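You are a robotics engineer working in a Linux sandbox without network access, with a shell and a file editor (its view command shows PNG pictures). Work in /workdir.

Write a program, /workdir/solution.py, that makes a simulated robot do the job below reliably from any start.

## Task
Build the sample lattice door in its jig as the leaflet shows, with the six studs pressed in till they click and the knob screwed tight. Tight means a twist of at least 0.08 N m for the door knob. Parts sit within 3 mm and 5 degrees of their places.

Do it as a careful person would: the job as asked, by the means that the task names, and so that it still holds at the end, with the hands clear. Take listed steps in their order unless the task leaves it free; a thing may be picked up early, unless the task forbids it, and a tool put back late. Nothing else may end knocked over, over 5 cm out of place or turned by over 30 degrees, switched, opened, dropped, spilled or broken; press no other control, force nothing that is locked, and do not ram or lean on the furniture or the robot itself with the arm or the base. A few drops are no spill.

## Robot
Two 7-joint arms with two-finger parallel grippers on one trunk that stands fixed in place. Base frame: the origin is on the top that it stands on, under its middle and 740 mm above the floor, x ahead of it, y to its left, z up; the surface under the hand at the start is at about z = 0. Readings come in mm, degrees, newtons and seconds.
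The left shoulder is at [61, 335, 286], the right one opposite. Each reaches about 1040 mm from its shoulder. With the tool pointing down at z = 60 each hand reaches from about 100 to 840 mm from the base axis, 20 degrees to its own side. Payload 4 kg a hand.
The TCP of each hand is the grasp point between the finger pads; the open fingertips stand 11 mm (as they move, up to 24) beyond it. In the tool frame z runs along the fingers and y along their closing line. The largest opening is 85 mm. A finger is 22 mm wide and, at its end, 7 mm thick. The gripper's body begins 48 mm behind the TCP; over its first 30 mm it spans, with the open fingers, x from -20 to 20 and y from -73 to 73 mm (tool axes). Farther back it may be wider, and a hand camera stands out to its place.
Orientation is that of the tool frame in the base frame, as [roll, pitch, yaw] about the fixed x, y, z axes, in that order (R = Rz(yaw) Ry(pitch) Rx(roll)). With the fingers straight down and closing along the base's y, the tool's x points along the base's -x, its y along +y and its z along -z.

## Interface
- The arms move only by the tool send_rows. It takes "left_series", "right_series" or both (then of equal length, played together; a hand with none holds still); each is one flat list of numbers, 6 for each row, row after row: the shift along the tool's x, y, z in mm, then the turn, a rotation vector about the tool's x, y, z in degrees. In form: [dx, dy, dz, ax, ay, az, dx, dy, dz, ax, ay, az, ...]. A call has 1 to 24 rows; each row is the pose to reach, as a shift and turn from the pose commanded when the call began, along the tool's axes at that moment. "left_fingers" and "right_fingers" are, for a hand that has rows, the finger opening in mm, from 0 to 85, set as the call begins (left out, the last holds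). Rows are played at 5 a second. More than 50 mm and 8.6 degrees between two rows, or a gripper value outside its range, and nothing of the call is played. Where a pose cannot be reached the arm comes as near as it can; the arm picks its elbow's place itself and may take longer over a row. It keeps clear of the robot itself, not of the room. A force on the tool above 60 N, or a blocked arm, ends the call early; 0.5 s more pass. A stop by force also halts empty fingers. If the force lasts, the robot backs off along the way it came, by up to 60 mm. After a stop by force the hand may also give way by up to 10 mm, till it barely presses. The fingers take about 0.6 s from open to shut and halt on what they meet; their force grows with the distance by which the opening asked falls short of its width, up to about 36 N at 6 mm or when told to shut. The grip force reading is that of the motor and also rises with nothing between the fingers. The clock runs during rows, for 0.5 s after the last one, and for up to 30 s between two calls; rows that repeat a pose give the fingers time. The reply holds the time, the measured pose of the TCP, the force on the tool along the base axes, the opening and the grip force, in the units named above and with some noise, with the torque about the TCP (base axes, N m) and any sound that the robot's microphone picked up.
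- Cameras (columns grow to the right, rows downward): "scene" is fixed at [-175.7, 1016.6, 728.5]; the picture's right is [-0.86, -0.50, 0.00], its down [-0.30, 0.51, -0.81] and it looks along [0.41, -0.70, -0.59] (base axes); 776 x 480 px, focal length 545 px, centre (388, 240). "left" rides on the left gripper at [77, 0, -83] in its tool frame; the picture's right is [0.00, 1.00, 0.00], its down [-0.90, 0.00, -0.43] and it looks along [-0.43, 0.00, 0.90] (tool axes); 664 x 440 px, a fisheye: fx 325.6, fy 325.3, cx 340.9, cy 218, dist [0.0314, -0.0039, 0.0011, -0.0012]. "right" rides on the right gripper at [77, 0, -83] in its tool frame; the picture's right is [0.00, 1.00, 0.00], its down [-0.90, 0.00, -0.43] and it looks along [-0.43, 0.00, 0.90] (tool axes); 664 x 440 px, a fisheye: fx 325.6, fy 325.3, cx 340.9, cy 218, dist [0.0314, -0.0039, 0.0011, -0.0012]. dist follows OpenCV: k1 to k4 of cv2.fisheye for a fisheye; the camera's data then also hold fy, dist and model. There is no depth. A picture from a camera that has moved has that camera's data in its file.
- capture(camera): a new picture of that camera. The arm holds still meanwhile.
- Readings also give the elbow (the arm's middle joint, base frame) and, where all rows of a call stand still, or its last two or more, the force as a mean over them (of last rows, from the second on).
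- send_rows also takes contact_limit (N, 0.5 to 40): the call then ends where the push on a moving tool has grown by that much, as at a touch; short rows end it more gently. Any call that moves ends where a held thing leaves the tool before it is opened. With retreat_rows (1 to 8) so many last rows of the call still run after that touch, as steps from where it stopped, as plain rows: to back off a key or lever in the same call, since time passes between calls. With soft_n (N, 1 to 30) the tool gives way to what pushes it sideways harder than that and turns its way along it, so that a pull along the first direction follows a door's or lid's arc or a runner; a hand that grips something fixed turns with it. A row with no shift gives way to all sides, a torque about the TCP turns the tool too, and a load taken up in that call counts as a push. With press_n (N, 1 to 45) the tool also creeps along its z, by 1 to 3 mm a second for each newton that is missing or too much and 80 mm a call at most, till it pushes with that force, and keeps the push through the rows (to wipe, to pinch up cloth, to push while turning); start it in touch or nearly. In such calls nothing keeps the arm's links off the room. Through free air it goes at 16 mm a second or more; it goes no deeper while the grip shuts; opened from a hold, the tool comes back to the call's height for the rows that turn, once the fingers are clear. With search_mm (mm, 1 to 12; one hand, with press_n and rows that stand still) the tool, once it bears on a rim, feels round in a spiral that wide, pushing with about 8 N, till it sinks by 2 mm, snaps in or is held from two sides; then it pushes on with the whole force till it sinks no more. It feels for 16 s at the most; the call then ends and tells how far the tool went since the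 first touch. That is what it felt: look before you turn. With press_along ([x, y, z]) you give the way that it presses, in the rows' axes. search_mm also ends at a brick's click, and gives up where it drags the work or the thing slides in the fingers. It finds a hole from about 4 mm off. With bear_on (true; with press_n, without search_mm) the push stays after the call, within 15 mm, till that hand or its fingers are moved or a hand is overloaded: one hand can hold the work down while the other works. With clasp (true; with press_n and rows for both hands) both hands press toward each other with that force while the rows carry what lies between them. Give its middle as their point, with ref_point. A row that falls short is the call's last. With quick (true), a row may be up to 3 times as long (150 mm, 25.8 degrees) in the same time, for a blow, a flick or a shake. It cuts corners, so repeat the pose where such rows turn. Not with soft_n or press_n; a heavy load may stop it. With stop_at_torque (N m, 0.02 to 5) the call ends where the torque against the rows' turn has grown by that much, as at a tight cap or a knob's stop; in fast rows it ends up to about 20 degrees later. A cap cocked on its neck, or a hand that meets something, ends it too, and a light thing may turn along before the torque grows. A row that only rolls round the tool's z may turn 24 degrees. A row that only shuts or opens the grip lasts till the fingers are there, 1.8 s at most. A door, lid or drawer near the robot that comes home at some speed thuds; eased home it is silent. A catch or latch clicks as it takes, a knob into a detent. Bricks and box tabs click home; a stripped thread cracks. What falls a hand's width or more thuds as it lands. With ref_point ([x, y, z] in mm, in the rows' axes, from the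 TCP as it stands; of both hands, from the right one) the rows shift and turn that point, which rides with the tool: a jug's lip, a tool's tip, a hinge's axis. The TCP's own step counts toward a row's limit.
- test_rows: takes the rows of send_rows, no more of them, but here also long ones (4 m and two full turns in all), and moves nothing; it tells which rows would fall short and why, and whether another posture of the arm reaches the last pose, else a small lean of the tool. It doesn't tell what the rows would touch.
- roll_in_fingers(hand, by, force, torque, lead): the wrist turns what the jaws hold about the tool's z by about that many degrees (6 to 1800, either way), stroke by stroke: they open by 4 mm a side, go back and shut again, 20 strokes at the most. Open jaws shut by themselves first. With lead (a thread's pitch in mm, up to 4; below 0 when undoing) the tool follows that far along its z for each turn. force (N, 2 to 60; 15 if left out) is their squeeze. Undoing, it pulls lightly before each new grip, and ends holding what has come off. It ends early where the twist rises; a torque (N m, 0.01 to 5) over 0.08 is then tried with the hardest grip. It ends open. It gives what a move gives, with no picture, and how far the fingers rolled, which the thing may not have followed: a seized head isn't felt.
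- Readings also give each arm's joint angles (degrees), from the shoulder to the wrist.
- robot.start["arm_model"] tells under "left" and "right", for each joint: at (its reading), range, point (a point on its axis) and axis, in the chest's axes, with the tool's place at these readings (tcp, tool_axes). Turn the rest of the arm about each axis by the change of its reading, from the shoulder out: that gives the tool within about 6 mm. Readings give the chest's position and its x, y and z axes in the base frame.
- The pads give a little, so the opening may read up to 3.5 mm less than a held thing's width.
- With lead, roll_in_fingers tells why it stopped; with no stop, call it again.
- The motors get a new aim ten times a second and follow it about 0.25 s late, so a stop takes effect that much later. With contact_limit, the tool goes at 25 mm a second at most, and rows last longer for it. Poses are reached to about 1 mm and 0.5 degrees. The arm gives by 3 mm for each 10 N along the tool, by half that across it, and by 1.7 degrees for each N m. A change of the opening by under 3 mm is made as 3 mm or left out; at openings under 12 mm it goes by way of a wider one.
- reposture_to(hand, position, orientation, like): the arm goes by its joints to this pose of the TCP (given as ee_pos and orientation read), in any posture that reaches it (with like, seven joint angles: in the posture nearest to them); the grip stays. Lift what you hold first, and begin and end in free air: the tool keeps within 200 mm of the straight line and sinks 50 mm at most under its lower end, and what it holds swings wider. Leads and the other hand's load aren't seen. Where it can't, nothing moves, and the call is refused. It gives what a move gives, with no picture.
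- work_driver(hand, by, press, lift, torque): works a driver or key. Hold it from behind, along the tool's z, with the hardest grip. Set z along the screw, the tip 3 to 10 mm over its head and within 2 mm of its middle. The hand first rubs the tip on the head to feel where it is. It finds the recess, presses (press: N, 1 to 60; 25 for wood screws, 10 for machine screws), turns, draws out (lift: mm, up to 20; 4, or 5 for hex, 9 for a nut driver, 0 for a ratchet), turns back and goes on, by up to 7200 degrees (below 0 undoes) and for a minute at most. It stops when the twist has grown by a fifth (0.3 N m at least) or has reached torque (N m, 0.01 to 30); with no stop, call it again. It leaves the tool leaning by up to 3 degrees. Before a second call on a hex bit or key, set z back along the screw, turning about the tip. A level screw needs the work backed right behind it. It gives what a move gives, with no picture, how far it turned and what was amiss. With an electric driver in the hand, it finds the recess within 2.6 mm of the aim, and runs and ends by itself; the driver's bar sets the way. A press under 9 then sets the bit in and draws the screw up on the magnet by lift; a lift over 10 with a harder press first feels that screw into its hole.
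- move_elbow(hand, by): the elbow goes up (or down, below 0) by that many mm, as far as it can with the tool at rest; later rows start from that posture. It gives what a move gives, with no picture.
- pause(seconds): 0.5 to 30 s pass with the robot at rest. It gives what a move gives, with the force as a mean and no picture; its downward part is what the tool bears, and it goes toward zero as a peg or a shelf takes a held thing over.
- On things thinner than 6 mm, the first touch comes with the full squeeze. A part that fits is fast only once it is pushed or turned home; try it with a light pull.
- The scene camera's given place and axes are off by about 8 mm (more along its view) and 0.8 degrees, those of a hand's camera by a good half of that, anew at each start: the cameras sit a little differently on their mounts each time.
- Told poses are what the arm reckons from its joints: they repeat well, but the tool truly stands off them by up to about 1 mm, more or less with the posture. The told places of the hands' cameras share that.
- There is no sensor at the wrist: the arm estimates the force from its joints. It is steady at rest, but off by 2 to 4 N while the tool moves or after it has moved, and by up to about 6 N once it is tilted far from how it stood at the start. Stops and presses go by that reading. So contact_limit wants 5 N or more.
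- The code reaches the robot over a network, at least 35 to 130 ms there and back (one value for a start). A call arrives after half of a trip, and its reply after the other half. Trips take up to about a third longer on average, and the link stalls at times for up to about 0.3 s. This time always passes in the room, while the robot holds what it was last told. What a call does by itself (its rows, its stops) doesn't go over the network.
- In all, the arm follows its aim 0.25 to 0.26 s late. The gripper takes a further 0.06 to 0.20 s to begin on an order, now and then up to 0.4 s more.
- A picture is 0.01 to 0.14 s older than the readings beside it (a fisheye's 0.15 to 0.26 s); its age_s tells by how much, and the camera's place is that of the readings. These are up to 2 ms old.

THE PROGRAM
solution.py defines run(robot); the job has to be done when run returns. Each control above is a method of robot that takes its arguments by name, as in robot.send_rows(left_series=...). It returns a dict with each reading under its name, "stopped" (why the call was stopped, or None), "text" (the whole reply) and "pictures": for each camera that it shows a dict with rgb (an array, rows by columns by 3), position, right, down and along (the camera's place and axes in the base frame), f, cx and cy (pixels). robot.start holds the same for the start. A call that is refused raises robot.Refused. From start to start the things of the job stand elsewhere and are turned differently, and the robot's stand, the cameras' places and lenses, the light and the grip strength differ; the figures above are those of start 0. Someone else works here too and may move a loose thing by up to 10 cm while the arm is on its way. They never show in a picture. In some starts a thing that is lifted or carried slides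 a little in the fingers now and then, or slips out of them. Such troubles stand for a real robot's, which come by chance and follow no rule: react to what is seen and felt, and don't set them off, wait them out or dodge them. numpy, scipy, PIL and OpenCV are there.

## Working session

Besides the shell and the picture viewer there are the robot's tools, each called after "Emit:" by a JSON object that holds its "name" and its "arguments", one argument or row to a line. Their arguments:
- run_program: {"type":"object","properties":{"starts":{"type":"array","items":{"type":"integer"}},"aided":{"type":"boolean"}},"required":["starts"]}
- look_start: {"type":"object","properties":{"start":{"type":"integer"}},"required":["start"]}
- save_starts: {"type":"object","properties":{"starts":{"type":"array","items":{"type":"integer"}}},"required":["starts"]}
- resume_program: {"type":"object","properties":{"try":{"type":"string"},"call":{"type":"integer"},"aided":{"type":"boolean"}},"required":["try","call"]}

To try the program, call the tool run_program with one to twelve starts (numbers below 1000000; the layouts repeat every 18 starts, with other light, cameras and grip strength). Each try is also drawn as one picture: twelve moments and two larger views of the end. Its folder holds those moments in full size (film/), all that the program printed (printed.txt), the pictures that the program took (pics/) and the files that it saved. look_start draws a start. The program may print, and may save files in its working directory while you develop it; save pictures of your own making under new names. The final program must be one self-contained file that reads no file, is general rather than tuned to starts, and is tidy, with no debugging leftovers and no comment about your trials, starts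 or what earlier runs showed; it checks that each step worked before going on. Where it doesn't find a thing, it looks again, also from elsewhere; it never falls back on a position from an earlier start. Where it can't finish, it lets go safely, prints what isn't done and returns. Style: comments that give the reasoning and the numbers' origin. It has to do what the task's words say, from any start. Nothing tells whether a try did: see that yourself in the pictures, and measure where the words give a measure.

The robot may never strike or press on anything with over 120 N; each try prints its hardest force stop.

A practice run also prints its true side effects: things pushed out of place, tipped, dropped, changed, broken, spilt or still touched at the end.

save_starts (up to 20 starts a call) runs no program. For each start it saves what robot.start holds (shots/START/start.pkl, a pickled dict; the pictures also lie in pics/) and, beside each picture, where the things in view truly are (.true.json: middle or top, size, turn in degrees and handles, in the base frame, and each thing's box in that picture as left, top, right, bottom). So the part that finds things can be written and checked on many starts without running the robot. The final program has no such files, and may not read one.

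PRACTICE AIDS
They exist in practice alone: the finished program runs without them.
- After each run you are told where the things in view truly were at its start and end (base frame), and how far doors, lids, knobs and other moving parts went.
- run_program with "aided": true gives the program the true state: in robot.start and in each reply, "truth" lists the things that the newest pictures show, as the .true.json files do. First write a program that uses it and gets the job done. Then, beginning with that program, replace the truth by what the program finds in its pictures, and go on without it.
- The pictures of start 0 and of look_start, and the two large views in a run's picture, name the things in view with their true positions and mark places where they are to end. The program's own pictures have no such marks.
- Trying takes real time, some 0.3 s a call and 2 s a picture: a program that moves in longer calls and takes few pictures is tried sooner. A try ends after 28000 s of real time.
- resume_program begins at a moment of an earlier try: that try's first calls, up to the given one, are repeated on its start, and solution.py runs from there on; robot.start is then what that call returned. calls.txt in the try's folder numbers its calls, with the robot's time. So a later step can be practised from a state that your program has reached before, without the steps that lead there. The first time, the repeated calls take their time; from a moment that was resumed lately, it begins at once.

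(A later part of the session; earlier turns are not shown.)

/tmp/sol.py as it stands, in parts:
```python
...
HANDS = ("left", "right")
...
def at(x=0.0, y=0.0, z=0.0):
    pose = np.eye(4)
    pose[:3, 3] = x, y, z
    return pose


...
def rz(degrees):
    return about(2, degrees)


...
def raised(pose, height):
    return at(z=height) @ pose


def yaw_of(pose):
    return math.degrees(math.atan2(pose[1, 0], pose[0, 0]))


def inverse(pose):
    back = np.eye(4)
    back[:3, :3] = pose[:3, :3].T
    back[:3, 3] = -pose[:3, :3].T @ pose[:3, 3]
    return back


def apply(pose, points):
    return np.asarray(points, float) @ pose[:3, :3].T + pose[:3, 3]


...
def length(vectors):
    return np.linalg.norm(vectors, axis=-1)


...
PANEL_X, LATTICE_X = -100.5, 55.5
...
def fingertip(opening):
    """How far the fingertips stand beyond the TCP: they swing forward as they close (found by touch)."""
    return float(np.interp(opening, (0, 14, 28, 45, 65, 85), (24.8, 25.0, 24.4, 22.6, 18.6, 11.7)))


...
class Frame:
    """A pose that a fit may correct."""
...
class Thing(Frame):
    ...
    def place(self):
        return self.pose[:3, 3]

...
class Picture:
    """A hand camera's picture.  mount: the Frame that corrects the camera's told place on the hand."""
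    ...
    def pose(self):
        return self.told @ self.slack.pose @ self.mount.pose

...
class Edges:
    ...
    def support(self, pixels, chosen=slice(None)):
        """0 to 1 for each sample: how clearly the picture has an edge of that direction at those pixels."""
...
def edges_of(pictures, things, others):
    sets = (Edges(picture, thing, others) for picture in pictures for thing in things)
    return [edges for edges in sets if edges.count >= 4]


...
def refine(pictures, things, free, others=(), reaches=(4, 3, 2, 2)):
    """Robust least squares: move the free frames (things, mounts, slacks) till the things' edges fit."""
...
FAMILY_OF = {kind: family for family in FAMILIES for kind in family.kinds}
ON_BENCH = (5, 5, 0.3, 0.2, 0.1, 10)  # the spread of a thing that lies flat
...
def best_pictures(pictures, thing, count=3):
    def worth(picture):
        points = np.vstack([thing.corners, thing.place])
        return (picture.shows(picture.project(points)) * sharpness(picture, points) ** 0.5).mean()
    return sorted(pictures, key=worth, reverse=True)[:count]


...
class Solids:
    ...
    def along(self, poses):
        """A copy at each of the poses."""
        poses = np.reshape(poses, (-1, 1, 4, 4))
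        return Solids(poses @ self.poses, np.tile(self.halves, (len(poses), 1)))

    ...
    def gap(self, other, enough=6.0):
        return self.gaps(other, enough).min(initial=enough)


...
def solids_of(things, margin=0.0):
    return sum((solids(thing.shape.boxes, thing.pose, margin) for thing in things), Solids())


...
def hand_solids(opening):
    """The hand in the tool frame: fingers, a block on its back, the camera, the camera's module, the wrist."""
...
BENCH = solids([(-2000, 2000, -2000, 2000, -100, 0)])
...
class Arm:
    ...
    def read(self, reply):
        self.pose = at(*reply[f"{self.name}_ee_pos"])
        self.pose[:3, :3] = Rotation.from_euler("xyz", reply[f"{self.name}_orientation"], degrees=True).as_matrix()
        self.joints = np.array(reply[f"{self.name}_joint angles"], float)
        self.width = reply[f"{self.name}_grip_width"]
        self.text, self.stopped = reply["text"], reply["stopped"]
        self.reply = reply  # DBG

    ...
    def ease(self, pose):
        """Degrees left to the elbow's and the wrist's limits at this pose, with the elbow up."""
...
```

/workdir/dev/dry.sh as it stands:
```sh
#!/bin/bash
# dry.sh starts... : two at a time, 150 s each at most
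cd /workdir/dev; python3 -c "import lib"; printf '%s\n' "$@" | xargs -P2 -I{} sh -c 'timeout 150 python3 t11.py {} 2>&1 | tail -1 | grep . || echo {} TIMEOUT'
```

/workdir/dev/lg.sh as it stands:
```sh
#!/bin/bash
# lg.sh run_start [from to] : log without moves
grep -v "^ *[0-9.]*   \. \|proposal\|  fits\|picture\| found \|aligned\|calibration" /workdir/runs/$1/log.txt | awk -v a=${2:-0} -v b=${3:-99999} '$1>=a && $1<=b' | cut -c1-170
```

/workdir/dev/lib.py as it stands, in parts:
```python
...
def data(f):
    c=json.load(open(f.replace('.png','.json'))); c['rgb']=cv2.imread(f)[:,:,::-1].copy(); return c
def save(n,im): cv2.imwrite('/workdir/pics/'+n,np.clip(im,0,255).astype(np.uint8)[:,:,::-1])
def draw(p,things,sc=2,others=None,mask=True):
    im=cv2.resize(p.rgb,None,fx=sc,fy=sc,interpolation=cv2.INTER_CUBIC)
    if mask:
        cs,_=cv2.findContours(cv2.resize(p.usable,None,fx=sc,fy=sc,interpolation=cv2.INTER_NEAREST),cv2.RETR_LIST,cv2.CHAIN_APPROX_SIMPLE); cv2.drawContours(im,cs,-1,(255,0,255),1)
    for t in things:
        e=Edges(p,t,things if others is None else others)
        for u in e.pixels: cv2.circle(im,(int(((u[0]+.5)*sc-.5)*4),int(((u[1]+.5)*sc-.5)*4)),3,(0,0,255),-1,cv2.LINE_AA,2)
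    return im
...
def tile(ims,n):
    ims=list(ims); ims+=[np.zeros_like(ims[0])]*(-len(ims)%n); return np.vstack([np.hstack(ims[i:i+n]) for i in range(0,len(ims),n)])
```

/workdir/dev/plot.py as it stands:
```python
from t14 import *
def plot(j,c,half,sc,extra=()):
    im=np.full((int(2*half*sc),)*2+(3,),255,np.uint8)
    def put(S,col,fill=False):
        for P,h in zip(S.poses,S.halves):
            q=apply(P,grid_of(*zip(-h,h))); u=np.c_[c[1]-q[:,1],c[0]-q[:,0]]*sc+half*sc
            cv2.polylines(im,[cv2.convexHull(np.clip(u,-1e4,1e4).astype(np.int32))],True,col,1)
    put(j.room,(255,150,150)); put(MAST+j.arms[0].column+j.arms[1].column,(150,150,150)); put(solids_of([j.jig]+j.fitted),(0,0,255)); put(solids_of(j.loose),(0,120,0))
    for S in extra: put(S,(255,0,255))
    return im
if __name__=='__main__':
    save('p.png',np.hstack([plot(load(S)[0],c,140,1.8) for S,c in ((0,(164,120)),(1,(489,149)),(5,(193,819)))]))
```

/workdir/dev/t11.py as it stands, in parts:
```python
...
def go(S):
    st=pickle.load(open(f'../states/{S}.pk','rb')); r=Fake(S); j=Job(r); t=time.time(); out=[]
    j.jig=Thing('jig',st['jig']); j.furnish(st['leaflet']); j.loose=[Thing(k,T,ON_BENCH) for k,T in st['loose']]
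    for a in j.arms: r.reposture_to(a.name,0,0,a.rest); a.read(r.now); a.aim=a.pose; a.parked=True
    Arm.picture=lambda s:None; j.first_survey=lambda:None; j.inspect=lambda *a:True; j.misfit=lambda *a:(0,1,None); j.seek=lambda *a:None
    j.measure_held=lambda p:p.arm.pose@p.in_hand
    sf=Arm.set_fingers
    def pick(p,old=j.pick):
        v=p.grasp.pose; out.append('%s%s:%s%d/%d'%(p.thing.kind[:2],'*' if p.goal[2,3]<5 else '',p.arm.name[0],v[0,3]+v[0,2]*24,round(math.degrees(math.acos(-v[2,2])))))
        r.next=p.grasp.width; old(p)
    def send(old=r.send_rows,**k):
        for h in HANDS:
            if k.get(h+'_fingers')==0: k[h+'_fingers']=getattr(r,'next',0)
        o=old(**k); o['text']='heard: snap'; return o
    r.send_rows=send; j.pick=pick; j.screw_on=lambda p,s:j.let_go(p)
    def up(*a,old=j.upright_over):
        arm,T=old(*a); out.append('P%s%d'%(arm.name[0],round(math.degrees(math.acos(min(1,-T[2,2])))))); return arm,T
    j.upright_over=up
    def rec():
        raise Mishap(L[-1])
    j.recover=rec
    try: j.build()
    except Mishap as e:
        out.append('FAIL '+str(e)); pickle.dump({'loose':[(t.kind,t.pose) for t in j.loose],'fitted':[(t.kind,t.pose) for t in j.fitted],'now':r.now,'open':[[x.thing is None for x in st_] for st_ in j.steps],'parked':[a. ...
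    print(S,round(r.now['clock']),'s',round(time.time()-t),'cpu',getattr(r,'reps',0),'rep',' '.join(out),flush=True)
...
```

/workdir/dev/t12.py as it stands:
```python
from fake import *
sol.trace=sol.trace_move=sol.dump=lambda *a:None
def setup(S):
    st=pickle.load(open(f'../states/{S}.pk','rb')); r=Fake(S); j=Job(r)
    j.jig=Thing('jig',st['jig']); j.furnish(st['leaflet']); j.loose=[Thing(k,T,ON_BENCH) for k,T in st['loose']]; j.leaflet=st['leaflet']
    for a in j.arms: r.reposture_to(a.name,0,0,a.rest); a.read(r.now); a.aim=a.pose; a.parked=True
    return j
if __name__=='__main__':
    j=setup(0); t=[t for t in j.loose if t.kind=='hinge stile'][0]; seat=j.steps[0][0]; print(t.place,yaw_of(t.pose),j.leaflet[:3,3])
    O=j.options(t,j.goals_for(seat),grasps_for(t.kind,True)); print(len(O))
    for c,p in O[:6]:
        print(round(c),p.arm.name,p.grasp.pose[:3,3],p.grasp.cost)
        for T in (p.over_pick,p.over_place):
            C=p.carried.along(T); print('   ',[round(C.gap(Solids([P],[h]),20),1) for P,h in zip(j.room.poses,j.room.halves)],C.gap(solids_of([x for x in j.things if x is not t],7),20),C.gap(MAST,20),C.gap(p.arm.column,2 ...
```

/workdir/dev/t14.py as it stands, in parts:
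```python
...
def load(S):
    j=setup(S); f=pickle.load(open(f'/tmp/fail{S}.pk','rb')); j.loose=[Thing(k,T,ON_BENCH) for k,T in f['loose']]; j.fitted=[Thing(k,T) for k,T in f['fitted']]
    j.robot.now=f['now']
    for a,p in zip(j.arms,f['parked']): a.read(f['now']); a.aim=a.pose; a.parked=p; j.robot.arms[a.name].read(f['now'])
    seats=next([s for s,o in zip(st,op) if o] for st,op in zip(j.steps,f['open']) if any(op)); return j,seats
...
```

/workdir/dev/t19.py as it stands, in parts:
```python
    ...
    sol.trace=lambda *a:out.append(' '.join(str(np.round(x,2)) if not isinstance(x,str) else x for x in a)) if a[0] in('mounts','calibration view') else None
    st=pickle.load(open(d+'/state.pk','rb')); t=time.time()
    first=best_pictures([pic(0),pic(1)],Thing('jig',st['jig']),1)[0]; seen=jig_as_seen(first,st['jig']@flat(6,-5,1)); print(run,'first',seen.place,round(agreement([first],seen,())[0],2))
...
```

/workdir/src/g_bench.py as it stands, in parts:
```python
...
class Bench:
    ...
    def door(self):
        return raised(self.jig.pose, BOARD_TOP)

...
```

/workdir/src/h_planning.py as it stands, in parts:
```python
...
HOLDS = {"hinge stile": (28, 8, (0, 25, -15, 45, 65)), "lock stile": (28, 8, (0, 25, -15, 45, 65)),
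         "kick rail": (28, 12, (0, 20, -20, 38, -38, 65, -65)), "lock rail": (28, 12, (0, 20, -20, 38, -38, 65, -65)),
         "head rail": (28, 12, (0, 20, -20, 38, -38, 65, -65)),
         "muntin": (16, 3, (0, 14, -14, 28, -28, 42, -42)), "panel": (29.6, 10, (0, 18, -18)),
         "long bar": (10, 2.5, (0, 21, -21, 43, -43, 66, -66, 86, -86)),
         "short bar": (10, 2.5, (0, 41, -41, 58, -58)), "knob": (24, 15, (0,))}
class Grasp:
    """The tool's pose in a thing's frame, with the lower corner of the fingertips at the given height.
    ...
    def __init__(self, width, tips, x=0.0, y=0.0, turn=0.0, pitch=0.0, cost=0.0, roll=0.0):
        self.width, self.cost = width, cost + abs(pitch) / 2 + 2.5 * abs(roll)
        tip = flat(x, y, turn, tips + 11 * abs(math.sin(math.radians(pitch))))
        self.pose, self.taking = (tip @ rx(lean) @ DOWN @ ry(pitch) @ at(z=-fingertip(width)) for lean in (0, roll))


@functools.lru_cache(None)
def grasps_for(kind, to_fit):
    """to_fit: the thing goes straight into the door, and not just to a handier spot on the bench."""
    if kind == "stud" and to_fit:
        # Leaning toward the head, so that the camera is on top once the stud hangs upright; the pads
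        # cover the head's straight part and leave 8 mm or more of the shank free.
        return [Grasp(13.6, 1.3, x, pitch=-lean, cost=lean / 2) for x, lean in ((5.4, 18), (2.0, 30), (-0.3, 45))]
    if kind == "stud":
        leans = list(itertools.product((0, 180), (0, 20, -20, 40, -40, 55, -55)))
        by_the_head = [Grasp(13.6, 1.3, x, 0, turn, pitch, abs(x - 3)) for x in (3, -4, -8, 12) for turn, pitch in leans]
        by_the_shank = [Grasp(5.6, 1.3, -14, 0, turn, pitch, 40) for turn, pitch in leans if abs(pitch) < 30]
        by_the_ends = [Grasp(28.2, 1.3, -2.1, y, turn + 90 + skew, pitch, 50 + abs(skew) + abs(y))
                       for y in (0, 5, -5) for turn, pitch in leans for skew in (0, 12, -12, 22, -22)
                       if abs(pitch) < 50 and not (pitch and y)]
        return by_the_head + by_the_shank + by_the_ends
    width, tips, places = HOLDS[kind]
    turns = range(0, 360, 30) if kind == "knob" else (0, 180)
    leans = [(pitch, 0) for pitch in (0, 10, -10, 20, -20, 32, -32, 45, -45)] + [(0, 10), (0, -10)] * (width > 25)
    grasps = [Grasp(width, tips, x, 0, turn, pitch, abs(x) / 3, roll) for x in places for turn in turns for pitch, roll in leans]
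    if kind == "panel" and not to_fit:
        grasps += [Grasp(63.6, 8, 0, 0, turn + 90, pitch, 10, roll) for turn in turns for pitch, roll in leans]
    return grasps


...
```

```bash
cd /workdir && python3 - <<'E'
p='src/h_planning.py'; s=open(p).read()
old=s[s.index('        by_the_head = ['):s.index('    width, tips, places = HOLDS')]
new='''        by_the_head = [Grasp(13.6, 1.3, x, 0, turn, pitch, abs(x - 3)) for x in (3, -3, 9, -7) for turn, pitch in leans]
        by_the_ends = [Grasp(28.2, 1.3, -2.1, y, turn + 90 + skew, pitch, 50 + abs(skew) + abs(y))
                       for y in (0, 5, -5) for turn, pitch in leans for skew in (0, 12, -12, 22, -22)]
        return ([grasp for grasp in by_the_head if grasp.covers((1.5, 0, 7)) or grasp.covers((5.5, 0, 7))]
                + [grasp for grasp in by_the_ends if grasp.covers((12, 0, 7)) and grasp.covers((-16, 0, 7))])
'''
s=s.replace(old,new)
s=s.replace('''for lean in (0, roll))
''','''for lean in (0, roll))

    def covers(self, point):
        """Whether this point of the thing comes to lie well within the pads."""
        x, _, z = apply(inverse(self.pose), point)
        return abs(x) < 9 and z < fingertip(self.width) - 2
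''')
open(p,'w').write(s)
E
cd dev; sed -i 's/j.screw_on=lambda p,s:j.let_go(p)/j.set_on_pin=lambda p,s:j.let_go(p)/' t11.py; ./dry.sh 5 6 | cut -c1-400; python3 t14.py 5 6; python3 - <<'E'
from plot import *
print(len(grasps_for('stud',False)))
save('p.png',np.hstack([plot(load(S)[0],c,h,420/h) for S,c,h in ((5,(193,819),70),(6,(156,410),150))]))
for S in (5,6):
    j,_=load(S)
    for t in j.loose:
        if t.kind=='stud': print(S,apply(inverse(j.jig.pose),t.place),yaw_of(inverse(j.jig.pose)@t.pose))
E
```

```text
6 338 s 26 cpu 3 rep lo:r0/0 hi:l0/10 he:l0/10 ki:l0/10 lo:l0/10 st:l5/18 st:l5/18 st:l0/45 st*:l-2/0 st:l5/18 st*:l-2/20 st:l5/18 FAIL MISHAP no arm can take a stud to its place
5 287 s 28 cpu 2 rep hi:l0/0 lo:l0/0 ki:l0/0 lo:l0/0 he:l0/10 st*:l2/20 st:l5/18 st*:l2/20 st:l2/30 st*:l3/0 st:l5/18 st*:l2/20 st:l5/18 FAIL MISHAP no arm can take a stud to its place
== 5 [224.7 620.6   0. ] [array([-140.,   67.,  -29.,  108.,  -55.,   52.,  158.]), array([ 0., 18.,  0., 97.,  0., 65.,  0.])]
stud [109.3 669.7   0.1] -143 direct 0 [] takers 0 []
stud [193.8 819.6  -0. ] 160 direct 0 [] takers 0 []
== 6 [274.4 270.5  -0.1] [array([  54.,   66.,   32.,  107.,   -5.,   83., -150.]), array([-70.,  18.,   0.,  97.,   0.,  65., 110.])]
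stud [155.8 410.    0.1] -9 direct 0 [] takers 0 []
72
5 [ -49.1 -115.4    0.1] -53.47952853083121
5 [-199.   -30.8   -0.1] -109.5297159299095
6 [-139.6 -118.6    0.2] 81.33672153856199
```

View /workdir/pics/p.png

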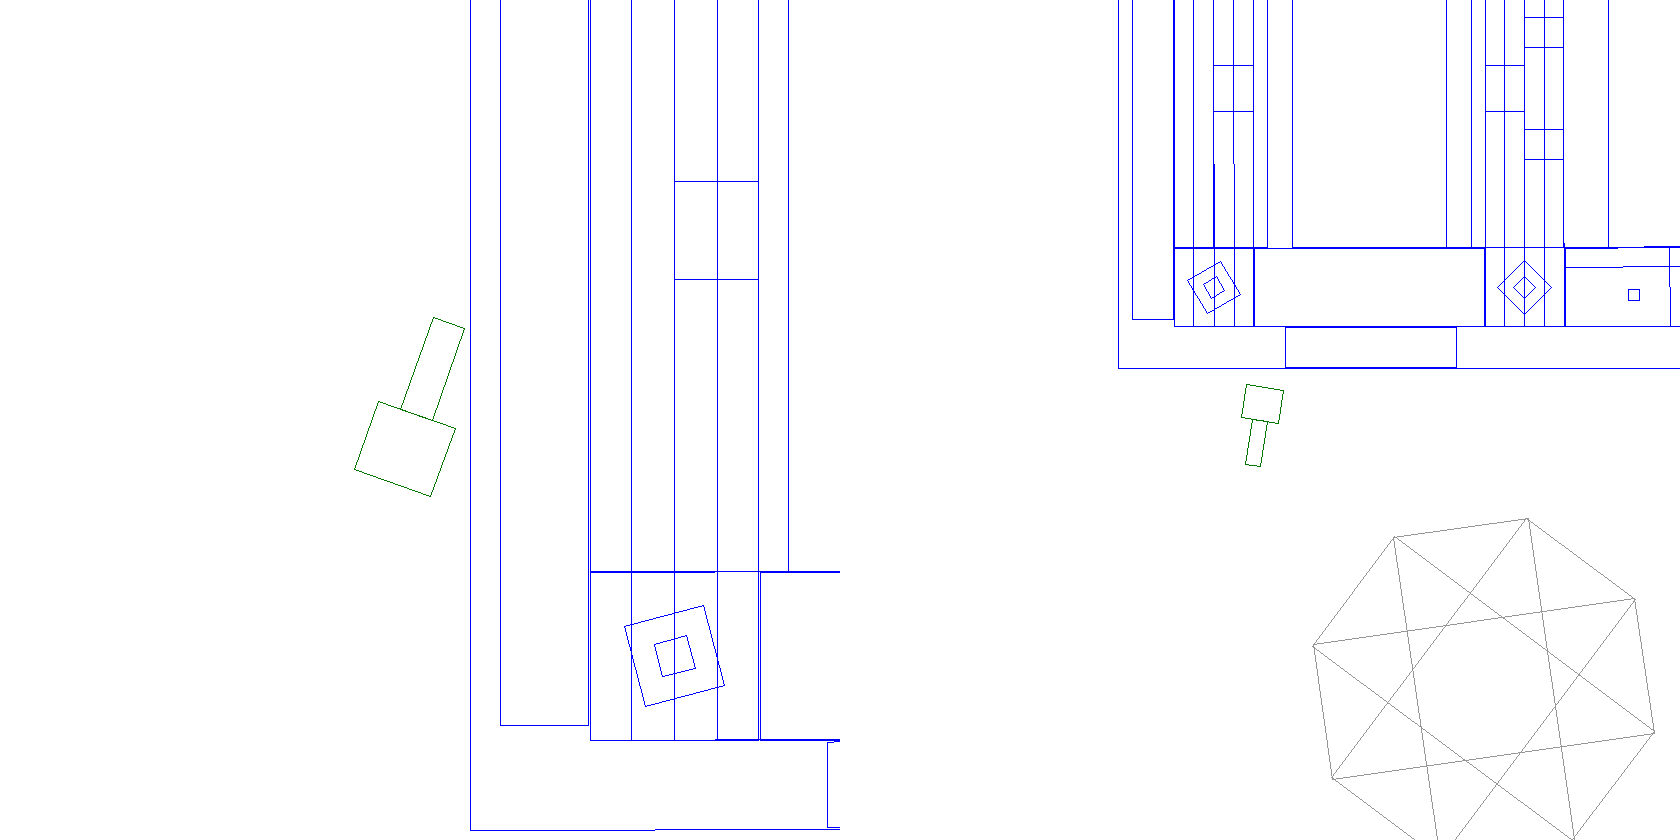

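```bash
cd /workdir && awk '$1>90' runs/014_start16/log.txt | grep "press_n\|DRAG\|contact\|gone\|found stud" | sed 's/  */ /g; s/\[ /[/g' | cut -c1-150 | head -30; grep -i "heard" runs/014_start2/log.txt | head -3 | sed 's/.*\] \[/[/' ; grep "stud top\|stud pressed" runs/014_start{2,7}/log.txt | cut -d: -f2 | awk '{printf "%s ", $4" "$5" "$6; if(NR%2==0) print ""}'
```

```text
 139.3 found stud [443.4 151.1 0.1] -25.5 0.68
 139.3 found stud [601.5 457.1 -0. ] 98.8 0.64
 139.3 found stud [305. 223.1 0. ] -59.2 0.68
 139.3 found stud [539.2 277.7 0.1] -41.3 0.64
 139.3 found stud [472.5 433.8 -0. ] -97.3 0.62
 139.3 found stud [135.6 226.3 0.1] -137.6 0.63
 185.0 . r [307. 220.1 37.8] d [0.3 0. 2.2] 0.4 F [-0.2 2.5 1.9] w 0.0 {'contact': 5} [39 78 -77 68 74 83 106] ["stopped in row 6 (right hand): the fo
 186.1 . r [307.5 220.7 37.7] d [0.5 0.6 -0.1] 0.1 F [-0.4 1.1 6.5] w 0.0 {'press_n': 7.0} [39 78 -77 68 74 83 106] 
 187.9 . r [296.9 237.5 31.6] d [-0.4 -0.4 -6.1] 0.1 F [-0.5 1.5 1.1] w 0.0 {'press_n': 7.0} [42 79 -76 65 74 83 106] 
 192.4 DRAG stud (-20, 0) 7 0 [1.2 0.2 0. -0. -0. -2.4] 0.74
 197.7 . r [446.9 149.9 37.9] d [0.3 0.3 2.2] 0.3 F [-0.2 0.2 4. ] w 0.0 {'contact': 5} [25 78 -77 64 73 83 123] 
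 198.8 . r [447. 150.2 37.8] d [0.4 0.6 2.1] 0.4 F [-0.1 0.6 7. ] w 0.0 {'press_n': 7.0} [25 78 -77 65 74 83 122] 
 200.2 . r [453.5 164.6 37.8] d [-0.4 -0. 0. ] 0.2 F [-1. 0.1 6.3] w 0.0 {'press_n': 7.0} [28 79 -76 60 73 84 125] 
 205.8 DRAG stud (0, 16) 7 0 [0.7 -0.1 0. 0. -0. 1.5] 0.76
 215.6 . r [133.7 224.5 37.9] d [0.7 0.5 2.2] 0.3 F [-0.9 1.7 1.3] w 0.0 {'contact': 5} [51 78 -81 80 77 83 142] ["stopped in row 6 (right hand): the 
 216.8 . r [132.6 225.7 37.5] d [-1.1 1.2 -0.4] 0.2 F [-1.8 1. 6.9] w 0.0 {'press_n': 7.0} [51 78 -81 80 77 83 142] 
 218.9 . r [133.8 225.2 37.8] d [1.2 -0.5 0.3] 24.9 F [0.1 2.8 6.8] w 0.0 {'press_n': 7.0} [50 80 -84 80 79 86 177] ['right hand out of reach, approac
 225.5 DRAG stud (0, 0) 7 60 [-0.4 -0.4 0. 0. 0. 29.9] 0.73
 237.5 . r [337.9 -463. 40.9] d [0. -0.3 2.2] 0.2 F [-1.1 -0.2 1.7] w 0.0 {'contact': 5} [-71 89 -102 130 82 98 150] ["stopped in row 6 (right hand): 
 238.7 . r [338. -463.1 40.8] d [0.1 -0.1 -0.1] 0.0 F [-2.2 0.9 7.2] w 0.0 {'press_n': 7.0} [-71 89 -102 130 82 98 150] 
 240.4 . r [354.1 -478.3 40.9] d [-0. 0.3 0.1] 0.1 F [-1.7 1.9 6.3] w 0.0 {'press_n': 7.0} [-72 89 -101 126 83 98 155] 
 245.1 DRAG panel (20, 10) 7 0 [5.4 2.2 -0. -0. -0. 0.1] 0.15
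 272.9 . l [252.7 -255.6 35.6] d [0. -1.1 1.7] 0.2 F [-2.4 1.3 0.1] w 0.0 {'contact': 5} [47 73 -66 65 64 76 75] ["stopped in row 6 (left hand): the f
 274.1 . l [252.7 -255.8 35.6] d [0. -0.2 0. ] 0.0 F [-3.1 4.2 7.7] w 0.0 {'press_n': 7.0} [48 73 -66 65 64 76 75] 
 275.7 . l [254.4 -239.9 35.8] d [-0.3 -4. 0.2] 0.7 F [-1.5 -2.8 7.5] w 0.0 {'press_n': 7.0} [45 72 -66 70 64 74 73] 
 280.3 gone short bar [252.7 -254.5 0.1]
 280.3 DRAG short bar (0, 20) 7 0 [-1.2 21.1 -0.3 0.1 -0. -0.9] 0.62
 286.4 . l [488. -177. 44.] d [0.6 -0.2 2.4] 0.1 F [-1.4 0.1 1.2] w 0.0 {'contact': 5} [32 75 -62 49 60 80 76] 
 287.5 . l [488. -177. 44.] d [0.6 -0.2 2.4] 0.1 F [-3.5 3. 8.7] w 0.0 {'press_n': 8.0} [32 75 -62 49 60 80 76] 
 289.3 . l [489.3 -195.2 43.7] d [0.6 1.8 -0.3] 0.1 F [-1.5 5.3 8.7] w 0.0 {'press_n': 8.0} [35 76 -61 43 60 82 78] 
['heard: snap']
['heard: snap']
['heard: snap']
0.67   -0.83 20 True 
0.57   -0.63 20 True 
0.47   -0.93 32 True 
1.11   -0.39 32 True 
0.37   -0.73 20 True 
0.67   -0.73 32 True 
0.52   -0.68 20 True 
0.72   -0.48 20 True 
0.62   -0.68 20 True 
0.82   -0.68 20 True 
0.82   -0.48 32 True 
0.62   -0.48 20 True 
```

```bash
cd /workdir/dev && cat > t21.py <<'E'
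from t14 import *
import collections
for S,pl in ((5,(109,670)),(6,(156,410))):
    j,seats=load(S); t=min(j.loose,key=lambda t:length(t.place[:2]-pl)); things=solids_of(o for o in j.things if o is not t)
    for arm in j.arms:
        rows=[]
        for g in grasps_for('stud',False):
            T=t.pose@g.pose; h=hand_solids(g.width+6).along([T,raised(T,25),raised(T,55)])
            e=min(arm.ease(T),arm.ease(raised(T,50))); a=h.gap(things,9); b=h.gap(arm.fixtures+arm.column,30); c=h.gap(BENCH,9)
            rows.append((min(e-2.5,a-1.2,b-1.2,c+2),g.width,round(g.cost),round(e),round(a,1),round(b,1),round(c,1),T[:3,2].round(2),T[:2,0].round(1)))
        rows.sort(key=lambda r:-r[0]); print(S,arm.name)
        for r in rows[:4]: print('   ',*r[1:])
E
python3 t21.py
```

```text
5 left
    13.6 6 4 1.1 30.0 1.6 [-0. -0. -1.] [0.8 0.6]
    13.6 6 4 1.1 30.0 1.6 [-0. -0. -1.] [-0.8 -0.6]
    13.6 10 3 -0.4 30.0 1.6 [ 0.3  0.2 -0.9] [-0.8 -0.6]
    13.6 10 3 -0.4 30.0 1.6 [ 0.3  0.2 -0.9] [0.8 0.6]
5 right
    13.6 10 -12 -0.4 30.0 1.6 [ 0.3  0.2 -0.9] [-0.8 -0.6]
    13.6 10 -12 -0.4 6.5 1.6 [ 0.3  0.2 -0.9] [0.8 0.6]
    13.6 16 -12 -4.8 30.0 1.6 [ 0.3  0.2 -0.9] [-0.8 -0.6]
    13.6 26 -12 -0.1 30.0 1.6 [ 0.5  0.4 -0.8] [-0.6 -0.5]
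6 left
    13.6 10 -4 -5.1 30.0 1.6 [-0.3  0.1 -0.9] [ 0.9 -0.1]
    13.6 10 -4 -5.1 9.7 1.6 [-0.3  0.1 -0.9] [-0.9  0.1]
    13.6 16 -5 0.3 24.3 1.6 [-0.3  0.1 -0.9] [ 0.9 -0.1]
    13.6 16 -5 0.3 4.9 1.6 [-0.3  0.1 -0.9] [-0.9  0.1]
6 right
    13.6 10 -12 -5.1 30.0 1.6 [-0.3  0.1 -0.9] [ 0.9 -0.1]
    13.6 10 -12 -5.1 9.7 1.6 [-0.3  0.1 -0.9] [-0.9  0.1]
    13.6 16 -12 0.3 24.3 1.6 [-0.3  0.1 -0.9] [ 0.9 -0.1]
    13.6 26 -12 -12.1 30.0 1.6 [-0.6  0.1 -0.8] [ 0.8 -0.1]
```

```bash
cd /workdir && for r in 014_start2 014_start7 014_start10; do grep -B1 "inspected .*\(rail\|stile\)" runs/$r/log.txt | grep fits | grep "), (.*), (" | sed "s/[(),']//g; s/  */ /g" | cut -c1-130; grep misfit runs/$r/log.txt | awk '{k=($4 ~ /^\[/)?$3:$3$4; printf "%s %s/%s; ", substr(k,1,6), $(NF-1), $NF}'; echo; grep "in hand" runs/$r/log.txt | awk '{printf "%s ", $NF}'; echo; done; dev/lg.sh 014_start10 520 | grep -v "in hand\|lowered" | cut -c1-120 | tail -22
```

```text
 123.2 fits [hing 18 0.56 hing -5 0.37 lock 27 0.6 lock -7 0.35]
 189.2 fits [head 35 0.78 head 29 0.71 kick 28 0.67 kick 29 0.67 lock 28 0.61 lock 34 0.66]
 219.9 fits [kick 28 0.65 kick 34 0.75 lock 40 0.73 lock 26 0.58]
lockst 0.58/0.61; hinges 1.81/0.63; headra 1.66/0.76; lockra 1.96/0.72; kickra 0.84/0.76; stud 1.0/0.71; stud 1.09/0.7; stud 1.27/0.72; stud 0.88/0.74; stud 0.82/0.72; stud 1.17/0.72; muntin 1.47/0.52; panel 5.75/0.69; panel 2.64/0.67; longba 2.92/0.69; longba 1.62/0.71; shortb 1.08/0.66; shortb 1.61/0.46; shortb 1.06/0.67; knob 3.21/0.59; 
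0.54 0.57 0.64 0.62 0.66 0.68 0.69 0.59 0.65 0.65 0.68 0.65 0.61 0.61 0.55 0.57 0.62 0.56 0.74 0.72 0.73 0.68 0.63 0.66 0.61 0.58 0.59 0.59 0.66 0.63 0.59 0.58 0.54 0.47 0.48 0.42 0.64 0.64 0.68 0.68 0.65 0.6 0.49 0.45 0.63 0.68 0.72 0.74 0.71 0.44 0.47 
 123.1 fits [hing 26 0.63 hing 1 0.44 lock 37 0.68 lock -1 0.42]
 184.0 fits [head 29 0.81 head 22 0.71 kick 23 0.69 kick 23 0.7 lock 21 0.62 lock 28 0.69]
 232.1 fits [kick 29 0.81 kick 23 0.71 lock 22 0.63 lock 28 0.72]
lockst 2.41/0.65; hinges 0.8/0.75; headra 1.92/0.79; kickra 1.33/0.79; lockra 2.21/0.74; stud 1.07/0.73; stud 1.07/0.7; stud 1.34/0.72; stud 1.15/0.71; stud 1.16/0.73; stud 1.11/0.73; muntin 0.73/0.58; panel 6.98/0.72; panel 5.94/0.67; longba 1.21/0.75; longba 1.21/0.74; shortb 0.95/0.63; shortb 1.37/0.76; shortb 1.76/0.72; 
0.57 0.67 0.66 0.63 0.68 0.67 0.73 0.76 0.76 0.77 0.76 0.72 0.72 0.62 0.69 0.61 0.57 0.61 0.69 0.63 0.56 0.71 0.64 0.64 0.68 0.67 0.68 0.71 0.65 0.7 0.63 0.56 0.67 0.67 0.6 0.57 0.64 0.71 0.73 0.59 0.56 0.58 0.72 0.73 0.75 0.69 0.69 0.7 0.71 0.58 0.59 
 133.2 fits [hing 32 0.68 hing 1 0.43 lock 23 0.58 lock -1 0.42]
 148.3 fits [hing 21 0.59 hing -1 0.41 lock 33 0.66 lock -6 0.36]
 252.8 fits [head 21 0.66 head 29 0.76 kick 21 0.65 kick 26 0.74 lock 32 0.73 lock 19 0.57]
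 279.9 fits [head 22 0.67 head 22 0.67 kick 27 0.77 kick 21 0.66]
lockst 1.38/0.66; hinges 2.66/0.71; lockra 1.63/0.72; kickra 1.51/0.76; headra 2.87/0.8; stud 0.89/0.7; stud 1.16/0.72; stud 1.32/0.7; stud 0.69/0.72; 
0.67 0.66 0.68 0.65 0.66 0.66 0.66 0.68 0.71 0.71 0.71 0.71 0.62 0.7 0.58 0.59 0.67 0.63 0.69 0.58 
 539.4 PLAN stud left seat [323.5 760.2   0. ] [13.1  0.  28.5] 18.0
 546.0 inspected stud [-2.   0.3  0.  -0.   0.   0.1] 0.74
 567.9 misfit stud [0.54, 0.0, -0.16, 0.0, 0.4, 0.06] 0.69 0.72
 567.9 PLAN stud left detour [412.8 989.7   0.3] [-22.5   0.   28.4] 50.0
 574.4 gone stud [412.8 989.7   0.3]
 574.4 MISHAP the stud is not where it was
 577.0 PLAN stud left detour [210.6 645.8   0.3] [-16.5   0.   28.5] 21.0
 584.5 gone stud [210.6 645.8   0.3]
 584.5 MISHAP the stud is not where it was
 586.7 Traceback (most recent call last):
```

```bash
cd /workdir/dev && cat >> lib.py <<'E'
def run_pictures(run,final=True):
    """all hand pictures of a run, with the survey's last mounts"""
    d=f'/workdir/runs/{run}'; P=pickle.load(open(d+'/pics.pk','rb'))
    fs=[f for f in sorted(glob.glob(d+'/pics/*.png')) if 'scene' not in f and not f.split('/')[-1].startswith('000')]
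    try: M=dict(zip(HANDS,pickle.load(open(d+'/state.pk','rb'))['mounts']))
    except Exception: M={p[0]:p[3] for p in P}
    M={h:Frame(m) for h,m in M.items()}
    return [lambda f=f,p=p:Picture(data(f),M[p[0]],p[1]) for f,p in zip(fs,P)]
E
cat > t22.py <<'E'
from lib import *
sol.trace=lambda *a:None
def ev(pics,t,others,mode):
    tot=0
    for e in edges_of(pics,[t],others):
        v=e.support(e.pixels+e.across*np.array([-0.7,0,0.7])[:,None,None]).max(0)
        c,l=mode; tot+=(v[~e.lengthwise]-c).sum()+(l is not None)*(v[e.lengthwise]-(l or 0)).sum()*0.4
    return tot
modes=[(0.3,None),(0.4,None),(0.4,0.5),(0.35,0.6),(0.45,0.5)]
R=[]
for d in sorted(glob.glob('../runs/01[23]_*')):
    run=d.split('/')[-1]
    try: st=pickle.load(open(d+'/state.pk','rb')); pics=[p() for p in run_pictures(run)[2:]]
    except Exception as e: continue
    if run in('013_start6','012_start5'): continue
    things=[Thing(k,T,ON_BENCH) for k,T in st['loose']]+[Thing('jig',st['jig'])]
    for t in things:
        if 'rail' in t.kind or 'stile' in t.kind:
            oth=[o for o in things if o is not t]; v=best_pictures(pics,t); refine(v,[t],[t],oth,(2,2)); row=[]
            for m in modes:
                E={(k,r):ev(v,Thing(k,t.pose@rz(r)),oth,m) for k in FAMILY_OF[t.kind].kinds for r in (0,180)}
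                good=E.pop((t.kind,0)); row.append(good-max(E.values()))
            R.append((t.kind,run,row))
for k in sorted({r[0] for r in R}):
    A=np.array([r[2] for r in R if r[0]==k]); print(k,len(A),'min',A.min(0).round(1),'mean',A.mean(0).round(1),'sd',A.std(0).round(1))
E
python3 t22.py; grep -n "picture" ../runs/014_start10/log.txt | awk '$2>570 && $2<586'; grep -B3 "misfit panel" ../runs/014_start7/log.txt | grep "picture\|misfit"
```

```text
head rail 18 min [ -9.3  -6.2 -12.2  -8.6 -10.7] mean [ 6.2  8.3 12.3 15.6 12.9] sd [4.4 4.4 8.7 8.7 8.6]
hinge stile 17 min [ 9.4  9.6 15.4 15.3 15.5] mean [26.  27.5 35.7 34.9 36.4] sd [ 9.   9.1 11.  10.4 11.2]
kick rail 17 min [3.9 3.6 7.3 6.6 8. ] mean [ 9.1 12.  17.3 16.1 19.2] sd [3.  3.6 5.  4.6 5.5]
lock rail 16 min [2.  0.3 3.7 2.  3. ] mean [ 7.5  4.5 10.6 10.9  8.5] sd [2.8 2.2 3.2 4.  2.5]
lock stile 17 min [21.8 20.3 25.4 25.8 24.6] mean [33.6 31.3 41.3 42.7 40.1] sd [5.4 5.2 7.2 7.1 7.2]
534: 574.4   picture 70 left
547: 584.5   picture 71 left
 647.0   picture 77 left
 647.0 misfit panel [0.93, 0.7, 5.78, 0.53, 1.15, -0.13] 6.98 0.72
 680.4   picture 81 right
 680.4 misfit panel [1.62, -0.51, 4.48, 0.08, 1.41, -0.33] 5.94 0.67
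```

```bash
cd /workdir/dev && cat >> t22.py <<'E'
print([(r[0],r[1],round(r[2][2],1)) for r in R if r[2][2]<7])
E
python3 t22.py | tail -1; cat > t23.py <<'E'
from lib import *
sol.trace=lambda *a:None
P=run_pictures('014_start10'); ims=[]
for n,pl in ((70,(412.8,989.7)),(71,(210.6,645.8))):
    p=P[n-1](); ims.append(draw(p,[Thing('stud',at(*pl))],1))
P=run_pictures('014_start7'); st=pickle.load(open('../runs/014_start7/state.pk','rb')); door=raised(st['jig'],12)
for n in (77,81):
    p=P[n-1](); ims.append(draw(p,[Thing('panel',door@at(PANEL_X,y,10)) for y in (32.5,-32.5)],2,mask=False)[300:740,330:994])
save('p.png',tile(ims,2))
E
python3 t23.py
```

```text
[('head rail', '012_start1', np.float64(-12.2)), ('head rail', '012_start8', np.float64(0.0)), ('head rail', '013_start14', np.float64(0.5)), ('lock rail', '013_start2', np.float64(6.9)), ('lock rail', '013_start4', np.float64(3.7)), ('lock rail', '013_start5', np.float64(6.2))]
```

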